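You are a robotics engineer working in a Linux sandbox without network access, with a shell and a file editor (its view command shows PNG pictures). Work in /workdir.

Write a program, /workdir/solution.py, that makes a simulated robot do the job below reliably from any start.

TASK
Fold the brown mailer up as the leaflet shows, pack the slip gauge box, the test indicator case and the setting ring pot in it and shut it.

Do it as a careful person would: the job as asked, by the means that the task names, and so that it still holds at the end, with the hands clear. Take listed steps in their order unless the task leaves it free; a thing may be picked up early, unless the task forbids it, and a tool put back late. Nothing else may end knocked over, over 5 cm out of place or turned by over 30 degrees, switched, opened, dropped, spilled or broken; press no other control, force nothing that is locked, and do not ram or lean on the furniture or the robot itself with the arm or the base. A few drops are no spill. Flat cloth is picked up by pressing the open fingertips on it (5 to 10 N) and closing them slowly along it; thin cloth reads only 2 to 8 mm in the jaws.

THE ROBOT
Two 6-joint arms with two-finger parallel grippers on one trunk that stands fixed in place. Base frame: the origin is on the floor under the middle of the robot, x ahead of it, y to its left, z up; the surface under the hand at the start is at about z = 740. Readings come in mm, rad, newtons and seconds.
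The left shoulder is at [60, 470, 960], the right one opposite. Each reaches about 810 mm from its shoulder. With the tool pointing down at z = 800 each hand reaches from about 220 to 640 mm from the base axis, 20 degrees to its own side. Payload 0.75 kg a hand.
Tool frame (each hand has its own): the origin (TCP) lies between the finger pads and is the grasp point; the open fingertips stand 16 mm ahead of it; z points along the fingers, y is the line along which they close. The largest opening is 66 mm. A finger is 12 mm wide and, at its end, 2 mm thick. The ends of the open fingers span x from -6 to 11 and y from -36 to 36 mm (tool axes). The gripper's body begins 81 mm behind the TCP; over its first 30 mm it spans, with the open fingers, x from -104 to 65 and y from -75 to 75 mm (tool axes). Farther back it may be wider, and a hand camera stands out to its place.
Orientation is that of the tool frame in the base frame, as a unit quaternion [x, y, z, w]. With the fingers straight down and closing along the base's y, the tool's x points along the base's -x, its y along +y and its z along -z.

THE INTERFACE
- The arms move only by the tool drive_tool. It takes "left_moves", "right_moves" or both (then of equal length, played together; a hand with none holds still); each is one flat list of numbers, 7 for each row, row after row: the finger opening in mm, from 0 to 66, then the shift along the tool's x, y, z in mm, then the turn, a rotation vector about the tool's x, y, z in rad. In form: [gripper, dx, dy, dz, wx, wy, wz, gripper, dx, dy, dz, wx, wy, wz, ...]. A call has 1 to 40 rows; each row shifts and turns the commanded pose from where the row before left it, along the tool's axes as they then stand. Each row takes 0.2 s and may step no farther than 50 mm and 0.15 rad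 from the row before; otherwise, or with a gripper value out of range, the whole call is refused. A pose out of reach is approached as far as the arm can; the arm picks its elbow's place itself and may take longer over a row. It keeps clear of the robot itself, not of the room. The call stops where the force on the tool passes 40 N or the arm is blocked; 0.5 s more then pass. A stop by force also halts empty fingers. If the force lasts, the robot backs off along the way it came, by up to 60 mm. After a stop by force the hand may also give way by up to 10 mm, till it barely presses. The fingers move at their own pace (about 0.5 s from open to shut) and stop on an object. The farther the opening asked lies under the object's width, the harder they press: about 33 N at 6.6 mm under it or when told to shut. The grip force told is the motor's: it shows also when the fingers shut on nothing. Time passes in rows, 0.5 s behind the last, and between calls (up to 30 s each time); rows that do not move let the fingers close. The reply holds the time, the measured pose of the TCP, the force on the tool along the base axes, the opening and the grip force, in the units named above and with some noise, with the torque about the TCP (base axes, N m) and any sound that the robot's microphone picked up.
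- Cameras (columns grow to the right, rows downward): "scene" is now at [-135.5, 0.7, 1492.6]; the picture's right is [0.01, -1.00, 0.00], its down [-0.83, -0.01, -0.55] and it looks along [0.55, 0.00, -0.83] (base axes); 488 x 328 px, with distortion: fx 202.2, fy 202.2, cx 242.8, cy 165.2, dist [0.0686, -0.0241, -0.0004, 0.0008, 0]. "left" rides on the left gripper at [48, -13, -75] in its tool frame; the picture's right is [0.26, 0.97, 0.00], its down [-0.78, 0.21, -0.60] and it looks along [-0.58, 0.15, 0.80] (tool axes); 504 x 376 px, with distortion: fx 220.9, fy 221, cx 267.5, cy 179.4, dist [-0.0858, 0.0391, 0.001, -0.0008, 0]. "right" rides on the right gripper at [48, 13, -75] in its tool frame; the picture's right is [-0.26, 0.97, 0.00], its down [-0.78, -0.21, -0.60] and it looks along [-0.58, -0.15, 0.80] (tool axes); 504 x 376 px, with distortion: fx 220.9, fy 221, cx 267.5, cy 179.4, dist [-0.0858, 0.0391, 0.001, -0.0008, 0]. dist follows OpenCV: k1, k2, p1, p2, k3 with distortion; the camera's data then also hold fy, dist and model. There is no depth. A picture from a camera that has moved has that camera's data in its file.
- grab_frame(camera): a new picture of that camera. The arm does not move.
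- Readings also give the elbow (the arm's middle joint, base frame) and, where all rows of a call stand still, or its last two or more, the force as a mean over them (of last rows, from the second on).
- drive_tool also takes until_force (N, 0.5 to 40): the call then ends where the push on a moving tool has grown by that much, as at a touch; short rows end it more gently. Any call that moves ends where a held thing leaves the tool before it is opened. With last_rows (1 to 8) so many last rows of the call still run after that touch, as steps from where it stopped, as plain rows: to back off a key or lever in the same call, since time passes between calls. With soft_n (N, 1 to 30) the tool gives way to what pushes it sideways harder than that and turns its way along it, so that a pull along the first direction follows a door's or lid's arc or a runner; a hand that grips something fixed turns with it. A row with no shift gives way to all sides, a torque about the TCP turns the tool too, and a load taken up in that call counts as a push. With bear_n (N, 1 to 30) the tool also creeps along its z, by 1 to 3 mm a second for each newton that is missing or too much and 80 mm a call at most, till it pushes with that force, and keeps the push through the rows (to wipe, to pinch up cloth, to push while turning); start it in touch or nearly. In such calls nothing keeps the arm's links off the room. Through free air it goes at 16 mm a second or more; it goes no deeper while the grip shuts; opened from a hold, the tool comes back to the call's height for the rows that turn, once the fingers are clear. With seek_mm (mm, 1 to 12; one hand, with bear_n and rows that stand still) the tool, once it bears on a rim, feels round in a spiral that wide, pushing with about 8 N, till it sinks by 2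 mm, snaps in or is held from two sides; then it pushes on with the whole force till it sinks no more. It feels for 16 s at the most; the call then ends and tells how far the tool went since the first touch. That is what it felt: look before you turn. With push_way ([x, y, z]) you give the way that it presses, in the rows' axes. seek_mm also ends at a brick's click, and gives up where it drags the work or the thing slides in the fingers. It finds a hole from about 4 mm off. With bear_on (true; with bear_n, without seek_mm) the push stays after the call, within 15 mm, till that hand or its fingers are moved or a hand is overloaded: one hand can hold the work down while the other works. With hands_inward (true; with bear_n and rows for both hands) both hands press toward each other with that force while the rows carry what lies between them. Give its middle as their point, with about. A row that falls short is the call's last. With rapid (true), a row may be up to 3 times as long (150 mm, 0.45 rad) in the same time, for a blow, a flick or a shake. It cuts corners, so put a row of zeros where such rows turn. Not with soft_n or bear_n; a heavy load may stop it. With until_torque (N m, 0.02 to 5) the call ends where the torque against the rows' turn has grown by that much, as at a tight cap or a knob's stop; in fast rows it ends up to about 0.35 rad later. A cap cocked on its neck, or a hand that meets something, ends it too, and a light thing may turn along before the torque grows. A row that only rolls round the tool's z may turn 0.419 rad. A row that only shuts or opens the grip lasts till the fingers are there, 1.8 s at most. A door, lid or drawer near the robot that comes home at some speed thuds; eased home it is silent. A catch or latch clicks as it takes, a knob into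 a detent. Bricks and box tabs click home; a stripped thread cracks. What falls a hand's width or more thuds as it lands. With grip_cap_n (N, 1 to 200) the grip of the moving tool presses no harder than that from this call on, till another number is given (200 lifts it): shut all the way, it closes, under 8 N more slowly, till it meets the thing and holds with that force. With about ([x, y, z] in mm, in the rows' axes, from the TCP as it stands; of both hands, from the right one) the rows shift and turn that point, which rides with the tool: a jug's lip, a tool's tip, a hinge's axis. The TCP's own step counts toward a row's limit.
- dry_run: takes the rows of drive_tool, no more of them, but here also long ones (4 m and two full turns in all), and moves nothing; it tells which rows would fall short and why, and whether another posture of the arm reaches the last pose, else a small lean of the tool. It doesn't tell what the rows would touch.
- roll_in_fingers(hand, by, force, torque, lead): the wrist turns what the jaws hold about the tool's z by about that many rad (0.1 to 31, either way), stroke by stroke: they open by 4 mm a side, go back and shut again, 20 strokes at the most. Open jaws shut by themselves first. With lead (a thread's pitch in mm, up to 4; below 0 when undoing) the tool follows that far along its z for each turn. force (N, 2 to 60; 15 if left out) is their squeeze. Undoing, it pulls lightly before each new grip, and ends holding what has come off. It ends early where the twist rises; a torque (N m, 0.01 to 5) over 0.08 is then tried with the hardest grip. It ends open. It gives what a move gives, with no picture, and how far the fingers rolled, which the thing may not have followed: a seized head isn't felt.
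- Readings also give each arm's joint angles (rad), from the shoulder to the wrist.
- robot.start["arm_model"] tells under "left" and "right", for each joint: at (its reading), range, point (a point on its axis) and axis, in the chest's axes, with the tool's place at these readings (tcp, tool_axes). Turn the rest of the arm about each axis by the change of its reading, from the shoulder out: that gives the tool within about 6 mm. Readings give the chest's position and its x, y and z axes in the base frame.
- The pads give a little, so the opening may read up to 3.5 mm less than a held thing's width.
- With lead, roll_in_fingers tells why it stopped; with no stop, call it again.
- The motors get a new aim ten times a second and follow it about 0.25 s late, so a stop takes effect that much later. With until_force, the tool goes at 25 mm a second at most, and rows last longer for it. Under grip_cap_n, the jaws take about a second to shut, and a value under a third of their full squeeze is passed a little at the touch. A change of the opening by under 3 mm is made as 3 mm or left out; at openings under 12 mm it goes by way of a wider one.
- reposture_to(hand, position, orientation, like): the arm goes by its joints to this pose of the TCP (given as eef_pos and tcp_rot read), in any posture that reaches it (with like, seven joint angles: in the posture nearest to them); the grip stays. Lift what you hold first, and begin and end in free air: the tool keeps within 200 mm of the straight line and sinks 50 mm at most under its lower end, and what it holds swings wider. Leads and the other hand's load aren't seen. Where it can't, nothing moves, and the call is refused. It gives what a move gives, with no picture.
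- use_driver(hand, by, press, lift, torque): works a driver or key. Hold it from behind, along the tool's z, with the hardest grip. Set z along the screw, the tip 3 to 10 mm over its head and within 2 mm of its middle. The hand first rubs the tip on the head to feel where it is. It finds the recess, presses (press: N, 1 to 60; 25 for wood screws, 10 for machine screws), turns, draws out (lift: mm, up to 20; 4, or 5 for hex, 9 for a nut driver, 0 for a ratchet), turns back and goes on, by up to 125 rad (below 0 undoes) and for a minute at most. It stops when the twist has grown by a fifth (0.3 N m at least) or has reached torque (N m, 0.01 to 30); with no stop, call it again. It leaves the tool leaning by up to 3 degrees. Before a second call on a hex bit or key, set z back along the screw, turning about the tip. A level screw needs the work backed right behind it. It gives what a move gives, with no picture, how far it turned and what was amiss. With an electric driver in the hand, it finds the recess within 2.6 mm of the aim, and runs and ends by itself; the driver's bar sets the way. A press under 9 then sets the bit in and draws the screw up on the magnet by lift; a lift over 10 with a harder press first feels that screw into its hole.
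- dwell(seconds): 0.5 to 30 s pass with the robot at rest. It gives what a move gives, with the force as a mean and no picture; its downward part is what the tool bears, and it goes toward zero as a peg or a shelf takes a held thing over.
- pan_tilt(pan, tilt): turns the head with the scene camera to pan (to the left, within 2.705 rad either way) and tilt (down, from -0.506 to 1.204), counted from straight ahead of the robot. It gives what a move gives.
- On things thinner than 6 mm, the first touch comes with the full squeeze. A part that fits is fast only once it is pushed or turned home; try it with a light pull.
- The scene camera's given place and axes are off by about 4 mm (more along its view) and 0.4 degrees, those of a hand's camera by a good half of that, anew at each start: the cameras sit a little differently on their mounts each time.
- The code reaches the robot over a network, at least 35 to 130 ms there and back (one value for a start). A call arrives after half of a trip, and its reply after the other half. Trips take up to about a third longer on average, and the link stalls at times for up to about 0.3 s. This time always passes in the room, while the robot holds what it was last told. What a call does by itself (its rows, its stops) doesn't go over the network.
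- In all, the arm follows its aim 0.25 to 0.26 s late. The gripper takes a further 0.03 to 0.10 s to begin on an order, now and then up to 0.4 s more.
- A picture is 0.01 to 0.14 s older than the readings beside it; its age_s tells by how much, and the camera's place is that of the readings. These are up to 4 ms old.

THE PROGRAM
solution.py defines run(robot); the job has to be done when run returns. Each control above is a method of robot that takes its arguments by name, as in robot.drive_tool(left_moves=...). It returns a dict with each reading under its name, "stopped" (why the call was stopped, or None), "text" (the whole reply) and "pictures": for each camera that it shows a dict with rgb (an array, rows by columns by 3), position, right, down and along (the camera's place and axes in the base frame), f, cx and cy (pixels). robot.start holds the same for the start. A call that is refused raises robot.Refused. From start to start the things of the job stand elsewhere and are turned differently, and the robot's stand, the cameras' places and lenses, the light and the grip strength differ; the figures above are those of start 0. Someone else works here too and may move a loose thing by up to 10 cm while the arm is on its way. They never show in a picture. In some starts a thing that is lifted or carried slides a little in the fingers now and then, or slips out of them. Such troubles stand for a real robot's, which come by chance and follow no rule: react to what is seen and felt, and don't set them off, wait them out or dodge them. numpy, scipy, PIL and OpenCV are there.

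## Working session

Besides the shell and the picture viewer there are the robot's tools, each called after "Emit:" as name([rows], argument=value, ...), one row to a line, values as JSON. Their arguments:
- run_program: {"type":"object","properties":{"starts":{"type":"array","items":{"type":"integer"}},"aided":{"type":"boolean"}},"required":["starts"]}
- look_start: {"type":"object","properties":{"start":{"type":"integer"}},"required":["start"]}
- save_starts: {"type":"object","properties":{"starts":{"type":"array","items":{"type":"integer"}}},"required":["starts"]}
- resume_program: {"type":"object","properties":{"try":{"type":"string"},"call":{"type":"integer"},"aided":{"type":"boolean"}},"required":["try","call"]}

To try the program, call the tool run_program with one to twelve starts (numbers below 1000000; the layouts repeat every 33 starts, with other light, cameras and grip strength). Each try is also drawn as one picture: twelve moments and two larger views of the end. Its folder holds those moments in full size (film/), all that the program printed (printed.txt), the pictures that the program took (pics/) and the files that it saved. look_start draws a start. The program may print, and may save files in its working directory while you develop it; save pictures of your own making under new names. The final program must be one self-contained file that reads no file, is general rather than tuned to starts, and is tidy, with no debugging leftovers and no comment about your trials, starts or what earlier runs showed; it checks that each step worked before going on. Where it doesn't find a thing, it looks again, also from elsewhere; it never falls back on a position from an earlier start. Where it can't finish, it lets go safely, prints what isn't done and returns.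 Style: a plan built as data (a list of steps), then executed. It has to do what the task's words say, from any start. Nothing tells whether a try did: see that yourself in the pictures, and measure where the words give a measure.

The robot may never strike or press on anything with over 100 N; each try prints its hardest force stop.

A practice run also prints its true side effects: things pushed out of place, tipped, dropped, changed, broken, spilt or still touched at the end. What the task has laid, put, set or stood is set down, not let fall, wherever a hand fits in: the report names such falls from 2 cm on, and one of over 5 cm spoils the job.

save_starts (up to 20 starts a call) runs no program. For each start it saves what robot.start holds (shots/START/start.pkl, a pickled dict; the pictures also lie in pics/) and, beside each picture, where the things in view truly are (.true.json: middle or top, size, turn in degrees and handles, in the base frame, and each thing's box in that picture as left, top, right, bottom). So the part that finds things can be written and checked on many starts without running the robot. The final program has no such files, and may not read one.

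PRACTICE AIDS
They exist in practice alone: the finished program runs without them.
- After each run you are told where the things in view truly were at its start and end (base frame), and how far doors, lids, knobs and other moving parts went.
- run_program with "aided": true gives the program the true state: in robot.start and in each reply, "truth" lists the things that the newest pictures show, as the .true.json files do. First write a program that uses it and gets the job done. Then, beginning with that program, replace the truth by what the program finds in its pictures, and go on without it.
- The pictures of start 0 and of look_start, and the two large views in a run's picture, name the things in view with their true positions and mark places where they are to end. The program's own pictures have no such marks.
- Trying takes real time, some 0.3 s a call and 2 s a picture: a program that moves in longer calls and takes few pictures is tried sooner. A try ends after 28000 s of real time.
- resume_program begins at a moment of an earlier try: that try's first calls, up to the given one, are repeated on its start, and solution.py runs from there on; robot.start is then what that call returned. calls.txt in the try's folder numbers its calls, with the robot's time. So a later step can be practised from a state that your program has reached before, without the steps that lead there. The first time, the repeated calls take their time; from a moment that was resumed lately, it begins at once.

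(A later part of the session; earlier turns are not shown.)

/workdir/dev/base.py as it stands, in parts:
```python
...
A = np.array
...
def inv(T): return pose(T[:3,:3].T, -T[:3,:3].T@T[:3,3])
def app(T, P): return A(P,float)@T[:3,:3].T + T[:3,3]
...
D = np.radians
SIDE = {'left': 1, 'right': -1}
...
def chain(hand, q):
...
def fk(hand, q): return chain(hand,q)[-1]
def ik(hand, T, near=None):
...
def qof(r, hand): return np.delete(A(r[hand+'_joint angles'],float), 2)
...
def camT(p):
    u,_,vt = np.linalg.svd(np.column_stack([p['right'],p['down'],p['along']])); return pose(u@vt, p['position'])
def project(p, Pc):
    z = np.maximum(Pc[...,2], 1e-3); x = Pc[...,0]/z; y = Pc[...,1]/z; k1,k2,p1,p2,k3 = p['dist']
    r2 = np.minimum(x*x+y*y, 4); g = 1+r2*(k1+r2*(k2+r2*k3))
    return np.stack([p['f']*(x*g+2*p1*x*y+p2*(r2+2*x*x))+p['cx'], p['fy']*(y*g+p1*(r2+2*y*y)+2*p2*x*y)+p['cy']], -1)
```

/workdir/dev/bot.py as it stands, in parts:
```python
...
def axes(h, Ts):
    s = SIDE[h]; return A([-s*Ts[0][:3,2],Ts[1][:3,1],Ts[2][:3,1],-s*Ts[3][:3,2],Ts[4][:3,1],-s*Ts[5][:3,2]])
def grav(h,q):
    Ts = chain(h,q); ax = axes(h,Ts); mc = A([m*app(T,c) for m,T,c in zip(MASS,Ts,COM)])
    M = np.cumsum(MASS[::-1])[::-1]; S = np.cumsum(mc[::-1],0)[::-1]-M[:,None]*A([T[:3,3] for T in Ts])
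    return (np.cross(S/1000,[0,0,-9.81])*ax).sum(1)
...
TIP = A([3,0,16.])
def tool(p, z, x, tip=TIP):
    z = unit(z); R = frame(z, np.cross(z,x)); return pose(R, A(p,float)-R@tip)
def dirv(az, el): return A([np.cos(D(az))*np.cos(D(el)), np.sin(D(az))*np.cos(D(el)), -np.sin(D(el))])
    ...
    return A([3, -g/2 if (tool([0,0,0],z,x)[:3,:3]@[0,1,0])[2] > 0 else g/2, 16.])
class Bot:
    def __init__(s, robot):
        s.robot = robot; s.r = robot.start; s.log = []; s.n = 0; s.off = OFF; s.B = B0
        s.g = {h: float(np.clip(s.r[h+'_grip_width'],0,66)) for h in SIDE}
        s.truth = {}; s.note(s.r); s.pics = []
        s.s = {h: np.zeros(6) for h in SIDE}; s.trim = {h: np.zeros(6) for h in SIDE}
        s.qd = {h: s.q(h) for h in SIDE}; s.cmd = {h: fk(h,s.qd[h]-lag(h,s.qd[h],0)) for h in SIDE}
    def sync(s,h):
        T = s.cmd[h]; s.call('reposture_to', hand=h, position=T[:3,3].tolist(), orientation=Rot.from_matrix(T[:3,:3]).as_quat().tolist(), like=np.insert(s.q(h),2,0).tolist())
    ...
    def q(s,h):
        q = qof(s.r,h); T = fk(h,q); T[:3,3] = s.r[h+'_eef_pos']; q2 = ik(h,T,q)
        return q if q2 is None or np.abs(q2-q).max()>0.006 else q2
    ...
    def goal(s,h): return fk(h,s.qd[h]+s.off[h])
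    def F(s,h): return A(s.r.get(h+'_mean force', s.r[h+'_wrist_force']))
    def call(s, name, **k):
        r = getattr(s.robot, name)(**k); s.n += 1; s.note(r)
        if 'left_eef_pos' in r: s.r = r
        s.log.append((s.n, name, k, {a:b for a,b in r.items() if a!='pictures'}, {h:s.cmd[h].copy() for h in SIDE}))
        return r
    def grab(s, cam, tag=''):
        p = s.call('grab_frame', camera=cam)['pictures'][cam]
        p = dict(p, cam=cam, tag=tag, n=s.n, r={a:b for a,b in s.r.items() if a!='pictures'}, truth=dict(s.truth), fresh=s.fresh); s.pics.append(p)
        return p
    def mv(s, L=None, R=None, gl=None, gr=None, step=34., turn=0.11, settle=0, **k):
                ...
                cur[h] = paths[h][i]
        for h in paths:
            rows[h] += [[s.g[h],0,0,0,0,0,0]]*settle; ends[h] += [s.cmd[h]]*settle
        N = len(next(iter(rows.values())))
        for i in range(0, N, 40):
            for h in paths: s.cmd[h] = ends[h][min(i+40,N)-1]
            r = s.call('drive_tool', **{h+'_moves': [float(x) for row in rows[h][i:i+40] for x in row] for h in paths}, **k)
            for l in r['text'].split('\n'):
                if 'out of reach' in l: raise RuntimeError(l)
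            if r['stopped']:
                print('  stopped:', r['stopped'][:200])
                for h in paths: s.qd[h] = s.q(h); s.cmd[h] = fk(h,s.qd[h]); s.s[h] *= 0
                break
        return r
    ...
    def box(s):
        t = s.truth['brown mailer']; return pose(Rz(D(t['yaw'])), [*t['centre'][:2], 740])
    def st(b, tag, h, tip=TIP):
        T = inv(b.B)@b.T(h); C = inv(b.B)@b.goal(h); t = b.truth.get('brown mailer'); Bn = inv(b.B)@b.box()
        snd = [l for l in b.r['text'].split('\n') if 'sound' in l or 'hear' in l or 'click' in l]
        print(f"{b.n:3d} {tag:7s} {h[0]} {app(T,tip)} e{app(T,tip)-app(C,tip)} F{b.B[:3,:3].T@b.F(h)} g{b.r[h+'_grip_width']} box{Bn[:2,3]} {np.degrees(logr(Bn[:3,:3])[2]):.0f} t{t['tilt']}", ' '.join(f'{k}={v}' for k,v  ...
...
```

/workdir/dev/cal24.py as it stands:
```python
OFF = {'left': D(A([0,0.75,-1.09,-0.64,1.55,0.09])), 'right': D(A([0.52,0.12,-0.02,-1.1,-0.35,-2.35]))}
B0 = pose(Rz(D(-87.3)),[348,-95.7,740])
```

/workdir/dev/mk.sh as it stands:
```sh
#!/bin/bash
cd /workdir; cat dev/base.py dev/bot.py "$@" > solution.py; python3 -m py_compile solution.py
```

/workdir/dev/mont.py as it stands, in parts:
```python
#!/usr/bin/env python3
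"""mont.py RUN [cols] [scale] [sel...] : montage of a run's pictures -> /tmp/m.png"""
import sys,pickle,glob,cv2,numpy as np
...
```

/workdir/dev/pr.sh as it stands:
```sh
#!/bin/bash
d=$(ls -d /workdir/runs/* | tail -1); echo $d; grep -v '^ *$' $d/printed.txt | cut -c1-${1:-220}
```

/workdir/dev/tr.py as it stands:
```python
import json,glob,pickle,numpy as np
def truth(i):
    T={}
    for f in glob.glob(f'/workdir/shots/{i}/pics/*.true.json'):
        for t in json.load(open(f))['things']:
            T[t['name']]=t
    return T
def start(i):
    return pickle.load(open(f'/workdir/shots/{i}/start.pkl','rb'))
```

```bash
cd /workdir; cat > dev/e5.py <<'E'
def main(b):
    b.sync('right'); b.grab('right'); b.B = b.box()
    z = dirv(180,62); x = [0,-1,0]; g = 0
    R = lambda r,th,zz=z: tool([95+r*np.cos(D(th))+2.5*np.sin(D(th)),76,1.5+r*np.sin(D(th))-2.5*np.cos(D(th))],zz,x)
    b.mv(None, [R(80,45),R(65,25),R(42,25,dirv(180,52))], None, 0); b.st('under','right')
    def go(top, hold=0, r=38):
        b.mv(None, [R(r,a,dirv(180,min(52+max(a-40,0)*0.3,80))) for a in list(range(40,top,10))+[top]], step=8, settle=1); b.st(f'to{top}','right')
        if hold: b.call('dwell',seconds=hold); b.st(f'hold{hold}','right')
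        b.mv(None, [R(r,a,dirv(180,min(52+max(a-40,0)*0.3,80))) for a in range(top,29,-10)], step=8, settle=1); b.st(f'back','right')
    go(90); go(90); go(90,30); go(120); go(150); go(150,20); go(172); go(180); go(180,20)
    b.grab('right')
E
dev/mk.sh dev/cal24.py dev/e5.py; tail -5 runs/013_start24/calls.txt
```

```text
29 41.1 s grab_frame
30 45.4 s drive_tool
31 46.4 s drive_tool
32 52.1 s dwell
33 52.2 s grab_frame
```

Emit:
resume_program(try="013_start24", call=40, aided=true)

```text
refused: call: 1 to 33 in that try
```

Emit:
resume_program(try="013_start24", call=33, aided=true)

```text
start 24: the program ran to its end; ended at 183 s after 25 calls; force stops 0; side effects: parcel is still touched; picture: runs/014_start24/film.png
truly, at the start (base frame, mm): brown mailer middle [348.0, -96.0, 741.0], turned -87.0 degrees; slip gauge box middle [553.0, 241.0, 754.0], turned -89.0 degrees; brown mailer inside top [352.0, -96.0, 743.0], turned -87.0 degrees; test indicator case middle [473.0, 246.0, 754.0], turned -98.0 degrees; setting ring pot middle [395.0, 250.0, 754.0], turned -93.0 degrees; outgoing tray middle [473.0, 246.0, 747.0], turned -93.0 degrees; red banana plug middle [552.0, 345.0, 746.0], turned -90.0 degrees; red banana plug middle [552.0, 385.0, 746.0], turned -90.0 degrees; yellow banana plug middle [552.0, 430.0, 746.0], turned -90.0 degrees; brown mailer front wall middle [265.0, -99.0, 741.0], turned to 0.0 degrees (shut 90.0, open 0.0); brown mailer left front ear middle [261.0, 20.0, 741.0], turned to -0.0 degrees (shut 90.0, open 0.0); brown mailer left outer wall middle [342.0, 29.0, 741.0], turned to -0.0 degrees (shut 90.0, open 0.0); brown mailer left inner wall middle [340.0, 88.0, 741.0], turned to 0.0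 degrees (shut 90.0, open 0.0); brown mailer left wall top middle [341.0, 59.0, 741.0], turned to 0.0 degrees (shut 90.0, open 0.0); brown mailer right front ear middle [272.0, -219.0, 741.0], turned to -0.0 degrees (shut 90.0, open 0.0); brown mailer back wall middle [431.0, -92.0, 741.0], turned to -0.0 degrees (shut 90.0, open 0.0)
truly, at the end (base frame, mm): brown mailer middle [356.0, -104.0, 741.0], turned -86.0 degrees; slip gauge box middle [553.0, 241.0, 754.0], turned -89.0 degrees; brown mailer inside top [360.0, -104.0, 743.0], turned -86.0 degrees; test indicator case middle [473.0, 246.0, 754.0], turned -98.0 degrees; setting ring pot middle [395.0, 250.0, 754.0], turned -93.0 degrees; brown mailer right back ear middle [444.0, -187.0, 766.0], turned to 103.7 degrees (shut 90.0, open 0.0); brown mailer left outer wall middle [347.0, 20.0, 742.0], turned to 0.0 degrees (shut 90.0, open 0.0); brown mailer left back ear middle [429.0, 21.0, 742.0], turned to 0.0 degrees (shut 90.0, open 0.0); brown mailer right wall top middle [368.0, -259.0, 742.0], turned to -0.0 degrees (shut 90.0, open 0.0); brown mailer right outer wall middle [365.0, -229.0, 742.0], turned to 0.0 degrees (shut 90.0, open 0.0); brown mailer back wall middle [439.0, -98.0, 741.0], turned to -0.0 degrees (shut 90.0, open 0.0); brown mailer right inner wall middle [370.0, -288.0, 742.0], turned to -0.0 degrees (shut 90.0, open 0.0); brown mailer left wall top middle [345.0, 50.0, 742.0], turned to -0.0 degrees (shut 90.0, open 0.0); brown mailer right lid wing middle [529.0, -198.0, 742.0], turned to 0.0 degrees (shut 90.0, open 0.0); brown mailer left inner wall middle [342.0, 79.0, 742.0], turned to -0.0 degrees (shut 90.0, open 0.0); brown mailer left front ear middle [266.0, 9.0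, 742.0], turned to -0.0 degrees (shut 90.0, open 0.0)
truly, parts that move: brown mailer front wall turns from 90 (shut) to 0 (open) degrees: 0 at the start, 0 to 0 on the way, 0 at the end; brown mailer left front ear turns from 90 (shut) to 0 (open) degrees: -0 at the start, -0 to -0 on the way, -0 at the end; brown mailer left outer wall turns from 90 (shut) to 0 (open) degrees: -0 at the start, -0 to -0 on the way, 0 at the end; brown mailer left inner wall turns from 90 (shut) to 0 (open) degrees: 0 at the start, 0 to 0 on the way, -0 at the end; brown mailer left wall top turns from 90 (shut) to 0 (open) degrees: 0 at the start, 0 to 0 on the way, -0 at the end; brown mailer right front ear turns from 90 (shut) to 0 (open) degrees: -0 at the start, -0 to -0 on the way, -0 at the end; brown mailer back wall turns from 90 (shut) to 0 (open) degrees: -0 at the start, -0 to -0 on the way, -0 at the end; brown mailer right back ear turns from 90 (shut) to 0 (open) degrees: 0 at the start, 0 to 172 on the way, 103.7 at the end
```

```bash
cd /workdir; dev/pr.sh
```

```text
/workdir/runs/014_start24
  3 under   r [134.3  76.5  17.8] e[0.2 0.5 0.8] F[-0.9 -1.   1.1] g0.0 box[0. 0.] 0 t0 rbe=46 
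  4 to90    r [98.6 76.3 39.2] e[ 1.1  0.3 -0.3] F[ 1.9 -3.4  0.7] g0.0 box[0. 0.] 0 t0 rbe=87 
  5 back    r [129.8  77.2  17.3] e[ 0.6  1.2 -1. ] F[0.3 0.5 1.6] g0.0 box[0. 0.] 0 t0 rbe=47 
  6 to90    r [99.5 76.7 39.2] e[ 2.   0.7 -0.3] F[ 1.1 -2.7  1.3] g0.0 box[0. 0.] 0 t0 rbe=87 
  7 back    r [129.4  77.3  17.2] e[ 0.2  1.3 -1.1] F[-0.4 -0.5  0.6] g0.0 box[0. 0.] 0 t0 rbe=47 
  8 to90    r [99.  77.  38.2] e[ 1.5  1.  -1.3] F[ 0.4 -3.6  1.1] g0.0 box[0. 0.] 0 t0 rbe=87 
  9 hold30  r [98.  77.6 37.4] e[ 0.5  1.6 -2.1] F[ 1.  -1.1  0.8] g0.0 box[0. 0.] 0 t0 rbe=88 
 10 back    r [129.8  77.   16.9] e[ 0.7  1.  -1.4] F[0.5 0.4 1.4] g0.0 box[0. 0.] 0 t0 rbe=49 
 11 to120   r [79.9 77.7 34.9] e[ 1.8  1.7 -0.8] F[ 2.  -3.   0.6] g0.0 box[0. 0.] 0 t0 rbe=116 
 12 back    r [130.2  77.4  16.7] e[ 1.   1.4 -1.6] F[-0.4  0.   1.6] g0.0 box[0. 0.] 0 t0 rbe=59 
 13 to150   r [65.  77.9 21.8] e[ 1.6  1.9 -0.8] F[ 2.6 -2.9  1.5] g0.0 box[0. 0.] 0 t0 rbe=148 
 14 back    r [130.4  77.9  17.3] e[ 1.2  1.9 -1. ] F[0.5 0.5 0.5] g0.0 box[0. 0.] 0 t0 rbe=76 
 15 to150   r [64.5 78.3 21.5] e[ 1.1  2.3 -1.1] F[ 1.2 -3.3  2. ] g0.0 box[0. 0.] 0 t0 rbe=149 
 16 hold20  r [63.3 79.5 21.3] e[-0.   3.5 -1.3] F[ 1.6 -2.   1.2] g0.0 box[0. 0.] 0 t0 rbe=150 
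 17 back    r [129.7  78.4  17.6] e[ 0.6  2.4 -0.8] F[-0.1  0.5  1.7] g0.0 box[0. 0.] 0 t0 rbe=90 
 18 to172   r [59.  77.6  8.9] e[ 1.3  1.6 -0.3] F[ 1.9 -3.1  2.3] g0.0 box[0. 0.] 0 t0 rbe=170 
 19 back    r [129.5  77.3  18.8] e[ 1.   1.3 -0.7] F[-0.1  0.1  0.8] g0.0 box[0. 0.] 0 t0 rbe=96 
 20 to180   r [58.9 78.2  7.6] e[1.9 2.2 3.6] F[ 6.8 -6.9 10.4] g0.0 box[0.1 1. ] 0 t0 rbe=172 
 21 back    r [131.5  77.7  16.5] e[ 2.4  1.7 -1.9] F[-0.1  1.   1. ] g0.0 box[0.1 1. ] 1 t0 rbe=99 
 22 to180   r [58.9 78.4  7.3] e[1.9 2.4 3.3] F[ 5.2 -7.2 11.1] g0.0 box[0.1 1. ] 1 t0 rbe=172 
 23 hold20  r [57.9 80.5  7.5] e[0.9 4.5 3.5] F[ 5.5 -5.9 10.9] g0.0 box[0.1 2. ] 1 t0 rbe=172 
 24 back    r [130.5  78.   17. ] e[ 1.4  2.  -1.4] F[0.  0.5 0.8] g0.0 box[0.1 2. ] 1 t0 rbe=104 
```

```bash
cd /workdir
cat > /tmp/l.py <<'E'
import sys; sys.path.insert(0,'/workdir/dev')
from tr import *
import json,glob
for i in range(33):
    T=[]
    for f in glob.glob(f'/workdir/shots/{i}/pics/*.true.json'): T+=json.load(open(f))['things']
    b=[t for t in T if t['name']=='brown mailer'][0]; tr=[t for t in T if t['name']=='outgoing tray'][0]
    o={(t['name'].replace(' banana plug','P')[:9],int(t['centre'][0]),int(t['centre'][1])) for t in T if 'mailer' not in t['name'] and t['name'] not in('outgoing tray','slip gauge box','test indicator case','setting ring pot')}
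    print(i,[int(v) for v in b['centre'][:2]],int(b['yaw']),'tray',[int(v) for v in tr['centre'][:2]],int(tr['yaw']),' '.join(f'{a}({x},{y})' for a,x,y in sorted(o,key=lambda a:a[2])))
E
python3 /tmp/l.py
cat > /tmp/top.py <<'E'
import sys; sys.path.insert(0,'/workdir/dev')
from tr import *; from base import *
ims=[]
for i in range(33):
    p=start(i)['pictures']['scene']; Tc=inv(camT(p))
    X,Y=np.meshgrid(np.arange(950,150,-4.),np.arange(750,-750,-4.),indexing='ij')
    uv=project(p,app(Tc,np.stack([X,Y,X*0+740],-1))).astype(np.float32)
    im=cv2.remap(np.ascontiguousarray(p['rgb'][...,::-1]),uv[...,0],uv[...,1],cv2.INTER_CUBIC)
    for x in (240,400,560,720): cv2.line(im,(0,(950-x)//4),(6,(950-x)//4),(0,255,255))
    cv2.drawMarker(im,(187,(950-400)//4),(0,0,255),0,8)
    cv2.putText(im,str(i),(8,14),0,0.5,(0,255,255),1); ims.append(im)
ims+= [ims[0]*0]*3
cv2.imwrite('/tmp/m.png',np.vstack([np.hstack(ims[i:i+4]) for i in range(0,36,4)]))
E
python3 /tmp/top.py
```

```text
0 [403, -262] -102 tray [440, 142] 0 Traceback (most recent call last):
  File "/tmp/l.py", line 7, in <module>
    b=[t for t in T if t['name']=='brown mailer'][0]; tr=[t for t in T if t['name']=='outgoing tray'][0]
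                                                         ~~~~~~~~~~~~~~~~~~~~~~~~~~~~~~~~~~~~~~~~~~~~^^^
IndexError: list index out of range
```

View /tmp/m.png

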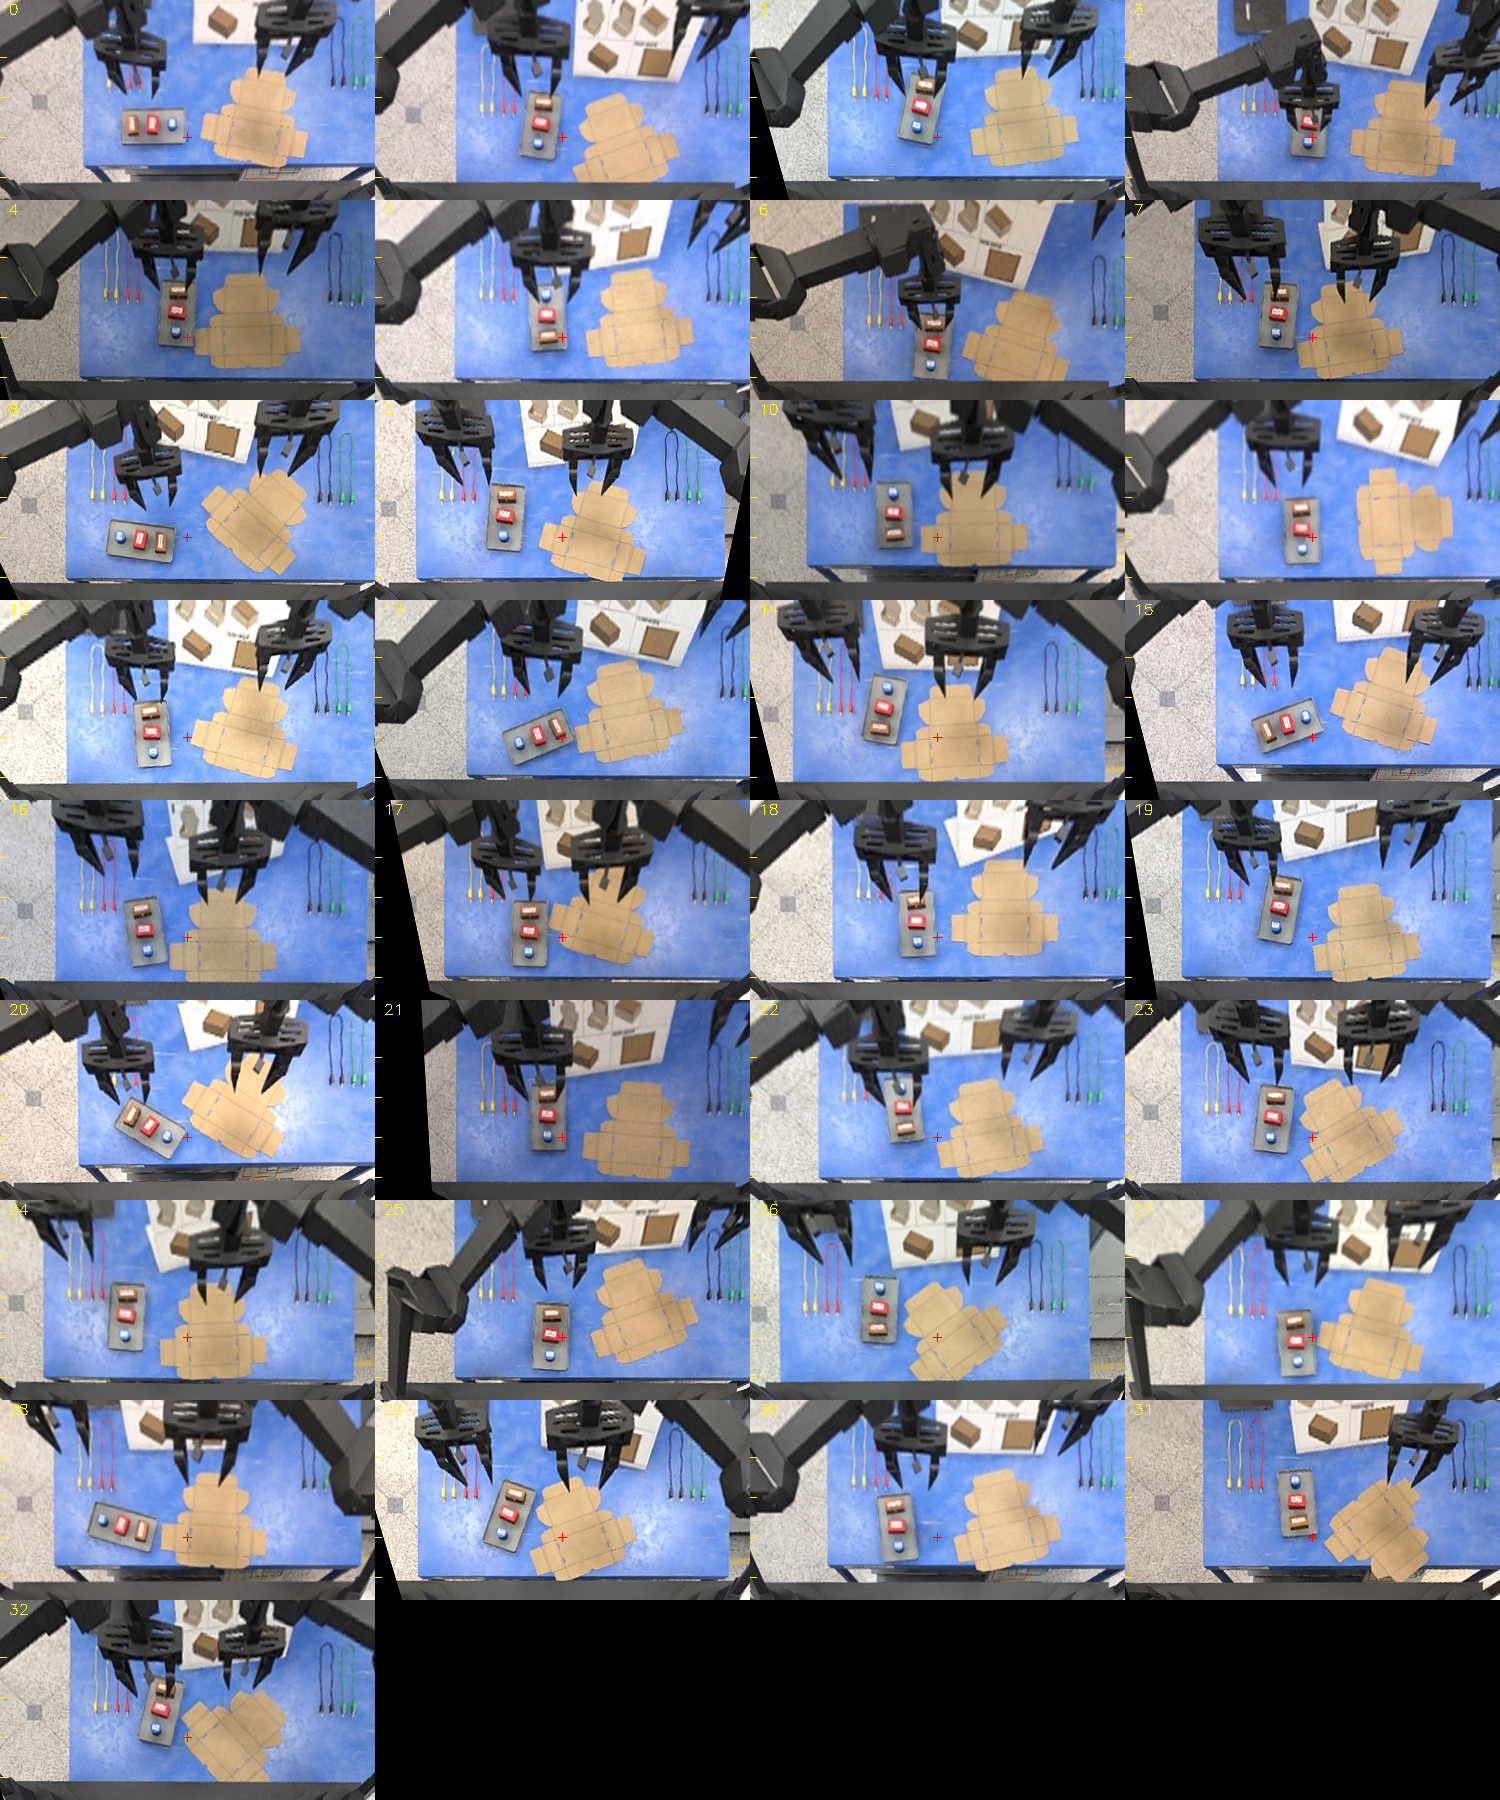

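```bash
cd /workdir; cat > /tmp/k.py <<'E'
import sys,glob,pickle; sys.path.insert(0,'/workdir/dev')
exec(open('/workdir/dev/base.py').read()); src=open('/workdir/dev/bot.py').read(); exec(src[:src.index('class Bot')])
np.set_printoptions(precision=3)
X=[];Y=[];G=[]
for f in sorted(glob.glob('runs/*/log.pkl')):
    if f.split('/')[1][:3]<'009': continue
    for e in pickle.load(open(f,'rb'))['log']:
        if len(e)<5: continue
        n,name,k,r,cmd=e
        if name not in('drive_tool','dwell') or r['stopped'] or 'out of reach' in r['text']: continue
        for h in SIDE:
            if name=='drive_tool' and h+'_moves' not in k: continue
            q=qof(r,h); T=fk(h,q); T[:3,3]=r[h+'_eef_pos']; q2=ik(h,T,q)
            if q2 is not None and np.abs(q2-q).max()<0.006: q=q2
            qc=ik(h,cmd[h],q)
            if qc is None or np.abs(qc-q).max()>0.08: continue
            Ts=chain(h,q); ax=axes(h,Ts); p=Ts[-1][:3,3]
            Jv=np.cross(ax,(p-A([t[:3,3] for t in Ts]))/1000)
            tau=Jv@A(r[h+'_wrist_force'])+ax@A(r[h+'_wrist_torque'])
            X.append(q-qc);Y.append(tau);G.append(grav(h,q))
X,Y,G=A(X),A(Y),A(G); print(len(X))
for j in range(6):
    M=np.c_[Y[:,j],G[:,j],np.ones(len(X))]; c=np.linalg.lstsq(M,X[:,j]*1000,rcond=None)[0]; e=X[:,j]*1000-M@c
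    print(j,'mrad/Nm',c,'rms',e.std().round(2),'std',(X[:,j]*1000).std().round(2),'tau range',Y[:,j].min().round(2),Y[:,j].max().round(2))
E
python3 /tmp/k.py
```

```text
393
0 mrad/Nm [12.116  0.     1.323] rms 5.99 std 8.93 tau range -4.15 0.84
1 mrad/Nm [  5.409   3.994 -17.825] rms 15.56 std 17.41 tau range -7.48 1.6
2 mrad/Nm [  5.652   6.369 -15.9  ] rms 6.05 std 8.77 tau range -3.56 5.33
3 mrad/Nm [-7.381 13.908  1.234] rms 7.01 std 7.85 tau range -1.6 0.75
4 mrad/Nm [1.22  6.317 2.942] rms 10.83 std 10.95 tau range -1.27 2.85
5 mrad/Nm [23.325  7.265 -0.491] rms 7.02 std 7.06 tau range -0.07 0.31
```

```bash
cd /workdir; sed -i "s/<'009'/<'012'/" /tmp/k.py; cat >> /tmp/k.py <<'E'
for j in range(6):
    o=np.argsort(Y[:,j]); print(j,' '.join(f'{Y[i,j]:.2f}:{X[i,j]*1000:.0f}' for i in list(o[:6])+list(o[10:-10:len(o)//8])+list(o[-6:])))
E
python3 /tmp/k.py
```

```text
304
0 mrad/Nm [2.218 0.    0.853] rms 3.87 std 3.93 tau range -1.09 0.84
1 mrad/Nm [5.008 1.95  1.354] rms 12.58 std 13.72 tau range -6.79 1.6
2 mrad/Nm [  5.59    6.863 -16.528] rms 5.49 std 7.64 tau range -3.56 2.16
3 mrad/Nm [ 6.409 11.684 -0.94 ] rms 4.26 std 5.22 tau range -0.44 0.75
4 mrad/Nm [ 0.634 11.311  0.82 ] rms 5.9 std 6.24 tau range -1.27 1.88
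5 mrad/Nm [ 7.609 31.88   0.654] rms 4.63 std 4.76 tau range -0.07 0.17
0 -1.09:-18 -1.02:-20 -0.75:-18 -0.69:3 -0.60:-7 -0.60:0 -0.54:4 -0.27:-3 -0.17:-1 -0.07:1 0.02:2 0.12:-2 0.22:-2 0.43:3 0.65:-1 0.68:-0 0.70:-7 0.71:-0 0.71:-2 0.84:1
1 -6.79:-6 -6.23:23 -6.07:-6 -6.01:-7 -5.98:24 -5.69:23 -1.37:-0 -0.43:11 -0.19:7 0.00:33 0.15:34 0.29:4 0.51:27 0.75:26 1.26:33 1.32:41 1.34:31 1.38:34 1.40:34 1.60:39
2 -3.56:8 -2.86:1 -2.77:7 -2.62:2 -2.42:8 -1.65:-3 -1.43:4 -0.94:5 -0.39:1 -0.18:20 0.07:10 0.51:12 0.88:11 1.19:19 1.42:17 1.46:22 1.48:28 1.55:18 1.74:11 2.16:12
3 -0.44:-4 -0.42:-4 -0.33:-9 -0.26:-5 -0.26:5 -0.24:-1 -0.22:2 -0.12:-6 -0.07:-4 -0.03:12 0.00:-7 0.05:-5 0.10:6 0.18:3 0.55:4 0.61:-0 0.63:7 0.67:7 0.74:0 0.75:-0
4 -1.27:-11 -1.20:8 -1.20:-4 -1.16:8 -1.16:-7 -1.15:-7 -1.12:5 -0.63:8 -0.33:-7 -0.11:4 0.07:2 0.22:-6 0.56:6 0.78:-7 1.06:4 1.24:15 1.28:14 1.73:16 1.80:19 1.88:17
5 -0.07:-8 -0.06:6 -0.05:3 -0.05:-1 -0.05:-1 -0.05:-4 -0.04:3 -0.03:-3 -0.02:6 -0.01:-3 -0.00:2 0.01:4 0.01:-5 0.03:-7 0.05:7 0.06:-5 0.06:3 0.06:3 0.08:9 0.17:11
```

```bash
cd /workdir; cat > dev/e6.py <<'E'
def main(b):
    b.sync('left'); b.sync('right'); b.B = np.eye(4)
    for h,P,z,x in (('right',[400,-400,740],dirv(0,90),[-1,0,0]),('left',[440,-96,743],dirv(-56,60),[-1,0,0]),('right',[480,-330,740],dirv(60,60),[-1,0,0])):
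        M = (lambda T,**k: b.mv(T,None,0,None,**k)) if h=='left' else (lambda T,**k: b.mv(None,T,None,0,**k))
        t = lambda d: tool(A(P)+d,z,x)
        M([t([0,0,150]),t([0,0,20])],settle=3); M(t([0,0,6]),settle=3)
        for d in ([0,0,-4],[0,0,-10],[0,0,-16],[0,0,-22],[6,0,-22],[12,0,-22],[-12,0,-22],[0,0,-22],[0,12,-22],[0,-12,-22],[0,0,-22],[0,0,-10],[0,0,10]):
            M(t(d),settle=3); print(h,d,app(b.T(h),TIP)-P,b.F(h))
        M(t([0,0,200]))
E
dev/mk.sh dev/cal24.py dev/e6.py
```

```text
(no output)
```

Emit:
run_program(starts=[24], aided=true)

```text
start 24: the program ran to its end; ended at 74 s after 50 calls; force stops 17, the hardest at 63 N; side effects: none; picture: runs/015_start24/film.png
truly, at the start (base frame, mm): brown mailer middle [348.0, -96.0, 741.0], turned -87.0 degrees; slip gauge box middle [553.0, 241.0, 754.0], turned -89.0 degrees; brown mailer inside top [352.0, -96.0, 743.0], turned -87.0 degrees; test indicator case middle [473.0, 246.0, 754.0], turned -98.0 degrees; setting ring pot middle [395.0, 250.0, 754.0], turned -93.0 degrees; outgoing tray middle [473.0, 246.0, 747.0], turned -93.0 degrees; red banana plug middle [552.0, 345.0, 746.0], turned -90.0 degrees; red banana plug middle [552.0, 385.0, 746.0], turned -90.0 degrees; yellow banana plug middle [552.0, 430.0, 746.0], turned -90.0 degrees; brown mailer front wall middle [265.0, -99.0, 741.0], turned to 0.0 degrees (shut 90.0, open 0.0); brown mailer left front ear middle [261.0, 20.0, 741.0], turned to -0.0 degrees (shut 90.0, open 0.0); brown mailer left outer wall middle [342.0, 29.0, 741.0], turned to -0.0 degrees (shut 90.0, open 0.0); brown mailer left inner wall middle [340.0, 88.0, 741.0], turned to 0.0 degrees (shut 90.0, open 0.0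); brown mailer left wall top middle [341.0, 59.0, 741.0], turned to 0.0 degrees (shut 90.0, open 0.0); brown mailer right front ear middle [272.0, -219.0, 741.0], turned to -0.0 degrees (shut 90.0, open 0.0); brown mailer back wall middle [431.0, -92.0, 741.0], turned to -0.0 degrees (shut 90.0, open 0.0)
truly, at the end (base frame, mm): brown mailer middle [353.0, -101.0, 741.0], turned -87.0 degrees; slip gauge box middle [553.0, 241.0, 754.0], turned -89.0 degrees; brown mailer inside top [357.0, -101.0, 743.0], turned -87.0 degrees; test indicator case middle [473.0, 246.0, 754.0], turned -98.0 degrees; setting ring pot middle [395.0, 250.0, 754.0], turned -93.0 degrees; brown mailer back wall middle [436.0, -97.0, 741.0], turned to 0.0 degrees (shut 90.0, open 0.0); brown mailer lid middle [517.0, -92.0, 742.0], turned to 0.0 degrees (shut 90.0, open 0.0); brown mailer left back ear middle [427.0, 23.0, 742.0], turned to 0.1 degrees (shut 90.0, open 0.0); brown mailer right back ear middle [441.0, -216.0, 742.0], turned to 0.1 degrees (shut 90.0, open 0.0); brown mailer left lid wing middle [512.0, 14.0, 742.0], turned to 0.1 degrees (shut 90.0, open 0.0); brown mailer right lid wing middle [524.0, -198.0, 742.0], turned to 0.1 degrees (shut 90.0, open 0.0); black banana plug middle [552.0, -425.0, 746.0], turned -90.0 degrees; brown mailer left outer wall middle [345.0, 23.0, 742.0], turned to 0.0 degrees (shut 90.0, open 0.0); brown mailer tuck flap middle [594.0, -88.0, 742.0], turned to -0.0 degrees (shut 90.0, open 0.0); brown mailer right inner wall middle [363.0, -285.0, 742.0], turned to 0.0 degrees (shut 90.0, open 0.0); brown mailer right outer wall middle [360.0, -226.0, 742.0], turned to 0.0 degrees (shut 90.0, open 0.0)
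truly, parts that move: brown mailer front wall turns from 90 (shut) to 0 (open) degrees: 0 at the start, 0 to 0 on the way, -0 at the end; brown mailer left front ear turns from 90 (shut) to 0 (open) degrees: -0 at the start, -0 to -0 on the way, -0 at the end; brown mailer left outer wall turns from 90 (shut) to 0 (open) degrees: -0 at the start, -0 to -0 on the way, 0 at the end; brown mailer left inner wall turns from 90 (shut) to 0 (open) degrees: 0 at the start, 0 to 0 on the way, 0 at the end; brown mailer left wall top turns from 90 (shut) to 0 (open) degrees: 0 at the start, 0 to 0 on the way, -0 at the end; brown mailer right front ear turns from 90 (shut) to 0 (open) degrees: -0 at the start, -0 to -0 on the way, 0 at the end; brown mailer back wall turns from 90 (shut) to 0 (open) degrees: -0 at the start, -0 to -0 on the way, 0 at the end; brown mailer right inner wall turns from 90 (shut) to 0 (open) degrees: 0 at the start, 0 to 0 on the way, 0 at the end
```

```bash
cd /workdir; dev/pr.sh; sed -i "s/<'012'/<'015'/; s/o\[10:-10:len(o)\/\/8\]/o[6:-6:2]/" /tmp/k.py; python3 /tmp/k.py
```

```text
/workdir/runs/015_start24
right [0, 0, -4] [ 0.9 -0.3 -0.5] [-5.7 -1.3 16.5]
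right [0, 0, -10] [ 1.2 -0.3 -0.7] [-16.4  -3.   32.9]
  stopped: stopped in row 2 (right hand): the force on the tool passed its limit at 50 N (the readings are from after the stop); the commanded pose is now the measured one
right [0, 0, -16] [ 0.9  1.7 -0.5] [0.2 2.1 5.9]
  stopped: stopped in row 3 (right hand): the force on the tool passed its limit at 49 N (the readings are from after the stop); the commanded pose is now the measured one
right [0, 0, -22] [ 1.   1.7 -0.6] [-19.4  -2.1  43.1]
  stopped: stopped in row 3 (right hand): the force on the tool passed its limit at 63 N (the readings are from after the stop); the commanded pose is now the measured one
right [6, 0, -22] [ 1.   1.8 -0.6] [-24.8  -5.   43. ]
  stopped: stopped in row 2 (right hand): the force on the tool passed its limit at 50 N (the readings are from after the stop); the commanded pose is now the measured one
right [12, 0, -22] [ 1.   1.8 -0.6] [0.  0.5 6.7]
  stopped: stopped in row 3 (right hand): the force on the tool passed its limit at 48 N (the readings are from after the stop); the commanded pose is now the measured one
right [-12, 0, -22] [ 0.9  1.8 -0.4] [-10.4  -3.   42.8]
  stopped: stopped in row 3 (right hand): the force on the tool passed its limit at 57 N (the readings are from after the stop); the commanded pose is now the measured one
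right [0, 0, -22] [ 1.   1.8 -0.5] [-22.4  -4.1  41.4]
  stopped: stopped in row 3 (right hand): the force on the tool passed its limit at 55 N (the readings are from after the stop); the commanded pose is now the measured one
right [0, 12, -22] [ 1.   1.8 -0.5] [-21.2  -7.2  39.6]
  stopped: stopped in row 3 (right hand): the force on the tool passed its limit at 52 N (the readings are from after the stop); the commanded pose is now the measured one
right [0, -12, -22] [ 1.   1.8 -0.5] [-19.5   0.8  39.5]
  stopped: stopped in row 3 (right hand): the force on the tool passed its limit at 58 N (the readings are from after the stop); the commanded pose is now the measured one
right [0, 0, -22] [ 1.   1.8 -0.5] [-19.9  -3.8  39.2]
right [0, 0, -10] [ 1.5  1.8 -0.9] [-17.8  -2.2  28.8]
right [0, 0, 10] [ 3.4 -0.3 13.5] [ 0.4  0.1 -2.5]
left [0, 0, -4] [-0.1 -3.4  0.5] [-4.   6.4  4.6]
left [0, 0, -10] [ 1.6 -5.8  0.6] [-4.4  6.4  9.1]
left [0, 0, -16] [ 2.8 -8.   0.3] [-4.6  7.1 12.2]
left [0, 0, -22] [  4.9 -10.8   0.4] [-3.1  4.6 14.4]
left [6, 0, -22] [  6.4 -12.6   0.4] [-6.5  7.9 16.1]
left [12, 0, -22] [  8.5 -14.5   0.1] [-7.   7.8 15.8]
left [-12, 0, -22] [ 0.9 -5.3  0.7] [ 5.5 -6.4  5.6]
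left [0, 0, -22] [  4.3 -10.    0. ] [-5.8  7.9 15.8]
left [0, 12, -22] [ 1.  -1.5  0.8] [ 3.8 -7.6  5.2]
left [0, -12, -22] [ 11.2 -17.5   0. ] [-5.   8.5 14.8]
left [0, 0, -22] [  5.9 -10.3   0.7] [ 5.  -7.3  5.6]
left [0, 0, -10] [ 3.  -5.1  0.8] [ 4.7 -6.8  1.6]
left [0, 0, 10] [-0.1  0.   6.7] [ 4.6 -6.4 -2.5]
right [0, 0, -4] [ 7.6 -1.8  3. ] [-2.  -0.1  1.5]
right [0, 0, -10] [ 7.9 -1.5  1.7] [-15.4  -6.2  18.8]
  stopped: stopped in row 3 (right hand): the force on the tool passed its limit at 43 N (the readings are from after the stop); the commanded pose is now the measured one
right [0, 0, -16] [ 7.7 -1.5  1.7] [-23.1 -10.1  30.3]
  stopped: stopped in row 3 (right hand): the force on the tool passed its limit at 54 N (the readings are from after the stop); the commanded pose is now the measured one
right [0, 0, -22] [ 8.  -1.5  1.8] [-24.6 -11.1  32.1]
  stopped: stopped in row 3 (right hand): the force on the tool passed its limit at 60 N (the readings are from after the stop); the commanded pose is now the measured one
right [6, 0, -22] [ 8.  -1.4  1.8] [-29.7 -10.9  35.7]
  stopped: stopped in row 3 (right hand): the force on the tool passed its limit at 49 N (the readings are from after the stop); the commanded pose is now the measured one
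right [12, 0, -22] [ 8.1 -1.4  1.7] [-32.6 -12.   37.5]
right [-12, 0, -22] [ 8.4 -2.5  1.2] [-7.4 -5.6 31.8]
  stopped: stopped in row 3 (right hand): the force on the tool passed its limit at 50 N (the readings are from after the stop); the commanded pose is now the measured one
right [0, 0, -22] [ 8.  -1.7  1.9] [-21.9  -9.3  35.8]
  stopped: stopped in row 3 (right hand): the force on the tool passed its limit at 48 N (the readings are from after the stop); the commanded pose is now the measured one
right [0, 12, -22] [ 8.2 -1.5  1.9] [-25.8 -11.5  33.5]
  stopped: stopped in row 4 (right hand): the force on the tool passed its limit at 40 N (the readings are from after the stop); the commanded pose is now the measured one
right [0, -12, -22] [ 8.6 -1.4  1.6] [-18.6  -3.2  30. ]
  stopped: stopped in row 3 (right hand): the force on the tool passed its limit at 48 N (the readings are from after the stop); the commanded pose is now the measured one
right [0, 0, -22] [ 8.6 -1.4  1.6] [-23.5  -8.8  30.6]
right [0, 0, -10] [ 8.6 -1.7  1.4] [-4.1 -2.  15.8]
right [0, 0, 10] [ 5.3 -0.9 15.5] [ 2.3  0.3 -2.6]
31
0 mrad/Nm [ 9.299  0.    -0.556] rms 4.09 std 6.58 tau range -1.27 1.36
1 mrad/Nm [  3.878   5.155 -28.508] rms 10.67 std 18.99 tau range -12.82 1.05
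2 mrad/Nm [3.934 0.259 0.459] rms 7.97 std 12.02 tau range -4.8 3.59
3 mrad/Nm [6.796 0.228 4.064] rms 5.62 std 5.8 tau range -0.56 0.66
4 mrad/Nm [ 5.183 19.119 -1.15 ] rms 7.15 std 9.93 tau range -2.2 4.32
5 mrad/Nm [  5.237 122.782  -6.769] rms 7.09 std 7.7 tau range -0.06 0.15
0 -1.27:-11 -0.91:-14 -0.64:2 -0.55:2 -0.47:2 -0.34:-6 -0.33:-3 -0.23:-11 -0.22:-1 -0.19:-2 -0.01:-0 0.05:-3 0.07:-1 0.28:0 0.33:1 0.36:0 0.53:-3 0.61:0 0.70:4 0.81:12 1.20:13 1.36:19
1 -12.82:-40 -9.02:-15 -8.87:-11 -8.42:-14 -8.38:-11 -7.90:-24 -7.32:-3 -6.83:-24 -5.78:21 -5.68:18 -4.80:3 -2.66:34 -0.60:-7 -0.56:5 -0.29:-6 -0.12:-8 0.36:10 0.64:10 0.73:3 0.94:28 1.00:17 1.05:19
2 -4.80:-19 -4.72:-25 -4.68:-13 -4.10:-9 -3.93:-16 -3.65:-2 -3.16:-4 -3.05:-12 -2.48:-6 -1.52:-11 -0.36:-3 -0.24:-2 -0.19:-6 0.06:-2 0.45:24 0.53:8 0.73:8 1.49:-12 1.55:13 2.71:11 3.11:10 3.59:15
3 -0.56:-1 -0.23:-1 -0.09:6 -0.09:8 -0.06:-8 -0.05:9 -0.05:3 -0.03:9 -0.03:-2 -0.01:5 -0.00:3 0.01:8 0.05:13 0.05:-3 0.09:5 0.16:11 0.20:0 0.26:6 0.35:-3 0.36:-5 0.49:20 0.66:7
4 -2.20:2 -2.04:-1 -2.03:13 -1.77:-0 -1.25:8 -0.55:5 -0.46:-6 -0.11:-1 -0.06:8 0.03:5 0.08:-2 0.11:-18 0.30:-1 0.45:16 0.89:17 1.12:12 1.41:16 1.44:15 1.95:10 1.95:4 4.01:29 4.32:23
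5 -0.06:-11 -0.06:6 -0.05:-7 -0.04:-7 -0.02:-5 -0.02:6 -0.02:-7 -0.02:-13 -0.01:-4 -0.00:7 0.01:-5 0.02:1 0.02:10 0.03:-0 0.03:5 0.04:1 0.04:-2 0.05:-3 0.05:1 0.06:5 0.06:-5 0.15:-9
```

```bash
cd /workdir; cat > /tmp/k2.py <<'E'
import sys,glob,pickle; sys.path.insert(0,'/workdir/dev')
exec(open('/workdir/dev/base.py').read()); src=open('/workdir/dev/bot.py').read(); exec(src[:src.index('class Bot')])
np.set_printoptions(precision=2)
L=pickle.load(open('runs/015_start24/log.pkl','rb'))['log']
print([k for k in L[5][3]])
for n,name,k,r,cmd in L:
    if name!='drive_tool' or r['stopped']: continue
    h='left' if 'left_moves' in k else 'right'
    if h=='right' and 7<n<33: continue
    q=qof(r,h); T=fk(h,q); T[:3,3]=r[h+'_eef_pos']; q2=ik(h,T,q)
    if q2 is not None and np.abs(q2-q).max()<0.006: q=q2
    qc=ik(h,cmd[h],q); Ts=chain(h,q); ax=axes(h,Ts); p=Ts[-1][:3,3]
    Jv=np.cross(ax,(p-A([t[:3,3] for t in Ts]))/1000)
    tau=Jv@A(r.get(h+'_mean force',r[h+'_wrist_force']))+ax@A(r[h+'_wrist_torque'])
    print(n,h[0],' | '.join(f'{a:6.1f} {b:5.2f}' for a,b in zip((q-qc)*1000,tau)), grav(h,q)[1:5])
E
python3 /tmp/k2.py
```

```text
['stopped', 'text', 'time_s', 'left_eef_pos', 'left_tcp_rot', 'left_wrist_force', 'left_mean force', 'left_wrist_torque', 'left_grip_width', 'left_gripper_force', 'left_joint angles', 'left_elbow', 'right_eef_pos', 'right_tcp_rot', 'right_wrist_force', 'right_mean force', 'right_wrist_torque', 'right_grip_width', 'right_gripper_force', 'right_joint angles', 'right_elbow', "right joints allow a turn about the tool's z of", 'chest position', 'chest axes', 'head pan, tilt', 'truth']
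3 r   -1.0 -0.03 |    4.6 -0.39 |   -1.5 -0.17 |    3.1 -0.01 |    4.9  0.08 |   -6.5  0.01 [6.17 2.64 0.01 0.12]
4 r   -0.3 -0.01 |    5.0 -0.43 |   -2.4 -0.27 |    3.1  0.00 |    3.4  0.01 |   -3.8 -0.02 [6.26 2.5  0.01 0.12]
5 r   -0.9 -0.04 |   -6.4 -4.34 |    2.9  0.11 |    3.1  0.01 |   15.1  1.43 |   -4.4 -0.01 [6.29 2.44 0.01 0.12]
6 r   -1.3  0.09 |  -23.5 -7.68 |   11.3  2.43 |    3.2  0.05 |   29.0  3.79 |   -4.8  0.01 [6.29 2.44 0.01 0.12]
19 l    1.2  0.01 |   12.9 -0.69 |   -2.7 -0.44 |   -0.1  0.02 |    8.4 -0.09 |    0.5  0.02 [10.69  4.42  0.1   0.51]
20 l    1.1 -0.16 |   10.2  0.32 |   12.9  1.30 |    8.8 -0.07 |   12.4  1.01 |   -4.6 -0.02 [10.7   4.39  0.09  0.51]
21 l    0.5 -0.14 |    9.1 -1.52 |   -2.0  0.44 |   11.1 -0.03 |   17.4  0.92 |   -7.3 -0.02 [10.75  4.4   0.09  0.52]
22 l    0.4  0.12 |    2.7 -4.51 |   -5.9 -1.23 |   11.1  0.02 |   15.6  0.49 |   -7.3 -0.04 [10.77  4.41  0.09  0.52]
23 l    0.4 -0.00 |   -4.8 -6.54 |   -6.5 -2.28 |   13.0 -0.00 |   12.8  0.25 |   -7.3 -0.05 [10.79  4.42  0.09  0.53]
24 l    0.5  0.03 |  -11.1 -8.60 |   -8.6 -3.93 |   10.8  0.16 |    5.2 -0.49 |   -5.0  0.06 [10.81  4.43  0.09  0.54]
25 l   12.6  0.76 |  -13.7 -9.07 |   -4.2 -3.58 |   -3.3  0.27 |   -1.5 -0.07 |   13.2  0.03 [10.86  4.45  0.09  0.54]
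26 l   19.1  1.07 |  -14.5 -8.94 |   -1.7 -3.55 |   -5.0  0.31 |   -1.2 -0.04 |   17.1  0.02 [10.92  4.48  0.09  0.54]
27 l  -11.2 -0.68 |   17.6 -5.40 |  -13.1 -4.49 |   -1.2 -0.13 |   -0.6 -1.97 |   10.0 -0.00 [10.68  4.37  0.1   0.54]
28 l    4.1  0.34 |  -10.7 -8.90 |  -11.1 -3.49 |    5.5  0.20 |    6.3 -0.09 |    0.6  0.05 [10.81  4.43  0.09  0.54]
29 l   12.1  0.77 |   21.5 -5.18 |  -24.8 -4.40 |    0.4  0.20 |   13.0 -1.95 |   10.0  0.02 [10.64  4.35  0.09  0.54]
30 l   -9.6 -0.37 |   -3.5 -8.43 |  -25.1 -3.42 |    4.7  0.06 |   15.2 -0.01 |   -2.7  0.05 [11.    4.52  0.1   0.53]
31 l    1.8 -0.07 |   21.4 -5.57 |  -19.3 -4.58 |    8.7  0.06 |    2.3 -2.08 |    0.6  0.04 [10.81  4.43  0.09  0.54]
32 l    1.8 -0.01 |   33.6 -2.89 |  -12.3 -3.06 |    4.9  0.08 |   -0.0 -1.71 |    5.3  0.03 [10.76  4.41  0.09  0.53]
33 l    1.6 -0.20 |   52.2  0.12 |  -11.2 -1.29 |    3.3  0.04 |    8.2 -1.16 |    5.0  0.06 [10.72  4.4   0.09  0.51]
34 l    1.3  0.06 |   27.6  0.94 |  -12.1  1.49 |   -2.0 -0.03 |   15.8  1.41 |    6.2 -0.02 [10.6   4.62  0.1   0.5 ]
35 r   -2.7  0.06 |   -6.5 -0.47 |   -5.8 -0.28 |   -7.6  0.00 |    5.1  0.09 |    6.1 -0.06 [ 6.99  2.86 -0.19 -0.02]
36 r   -2.7  0.10 |   -6.0 -0.31 |    8.3  0.48 |    7.8 -0.08 |   -0.6  0.31 |  -12.6 -0.02 [ 7.07  2.74 -0.18 -0.05]
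37 r   -3.0  0.26 |   -8.2 -0.19 |    7.6  0.57 |    5.8 -0.09 |   -0.5  0.36 |  -10.7 -0.01 [ 7.12  2.67 -0.18 -0.08]
38 r   -5.9 -0.60 |  -19.6 -4.79 |    9.5  2.72 |   -0.9 -0.51 |    9.5  1.82 |   -1.8  0.04 [ 7.14  2.65 -0.18 -0.09]
43 r  -13.8 -1.21 |  -39.8 -12.04 |  -16.3 -3.58 |    7.2  0.57 |    4.3  1.74 |    7.1 -0.00 [ 7.06  2.59 -0.17 -0.14]
48 r  -11.2 -0.36 |  -17.6 -5.96 |   -3.2 -1.65 |   20.3  0.48 |    9.6  1.01 |   -8.9  0.15 [ 7.14  2.64 -0.18 -0.1 ]
49 r   -3.0 -0.21 |   19.5  0.71 |   -5.7 -0.35 |   -3.2  0.06 |   -5.9 -0.39 |    4.4  0.03 [ 7.05  2.77 -0.18 -0.04]
50 r    0.1  0.29 |    9.6  0.36 |   23.6  0.45 |    4.0 -0.01 |  -18.3  0.11 |   -5.0  0.01 [ 6.08  4.21 -0.3   0.27]
```

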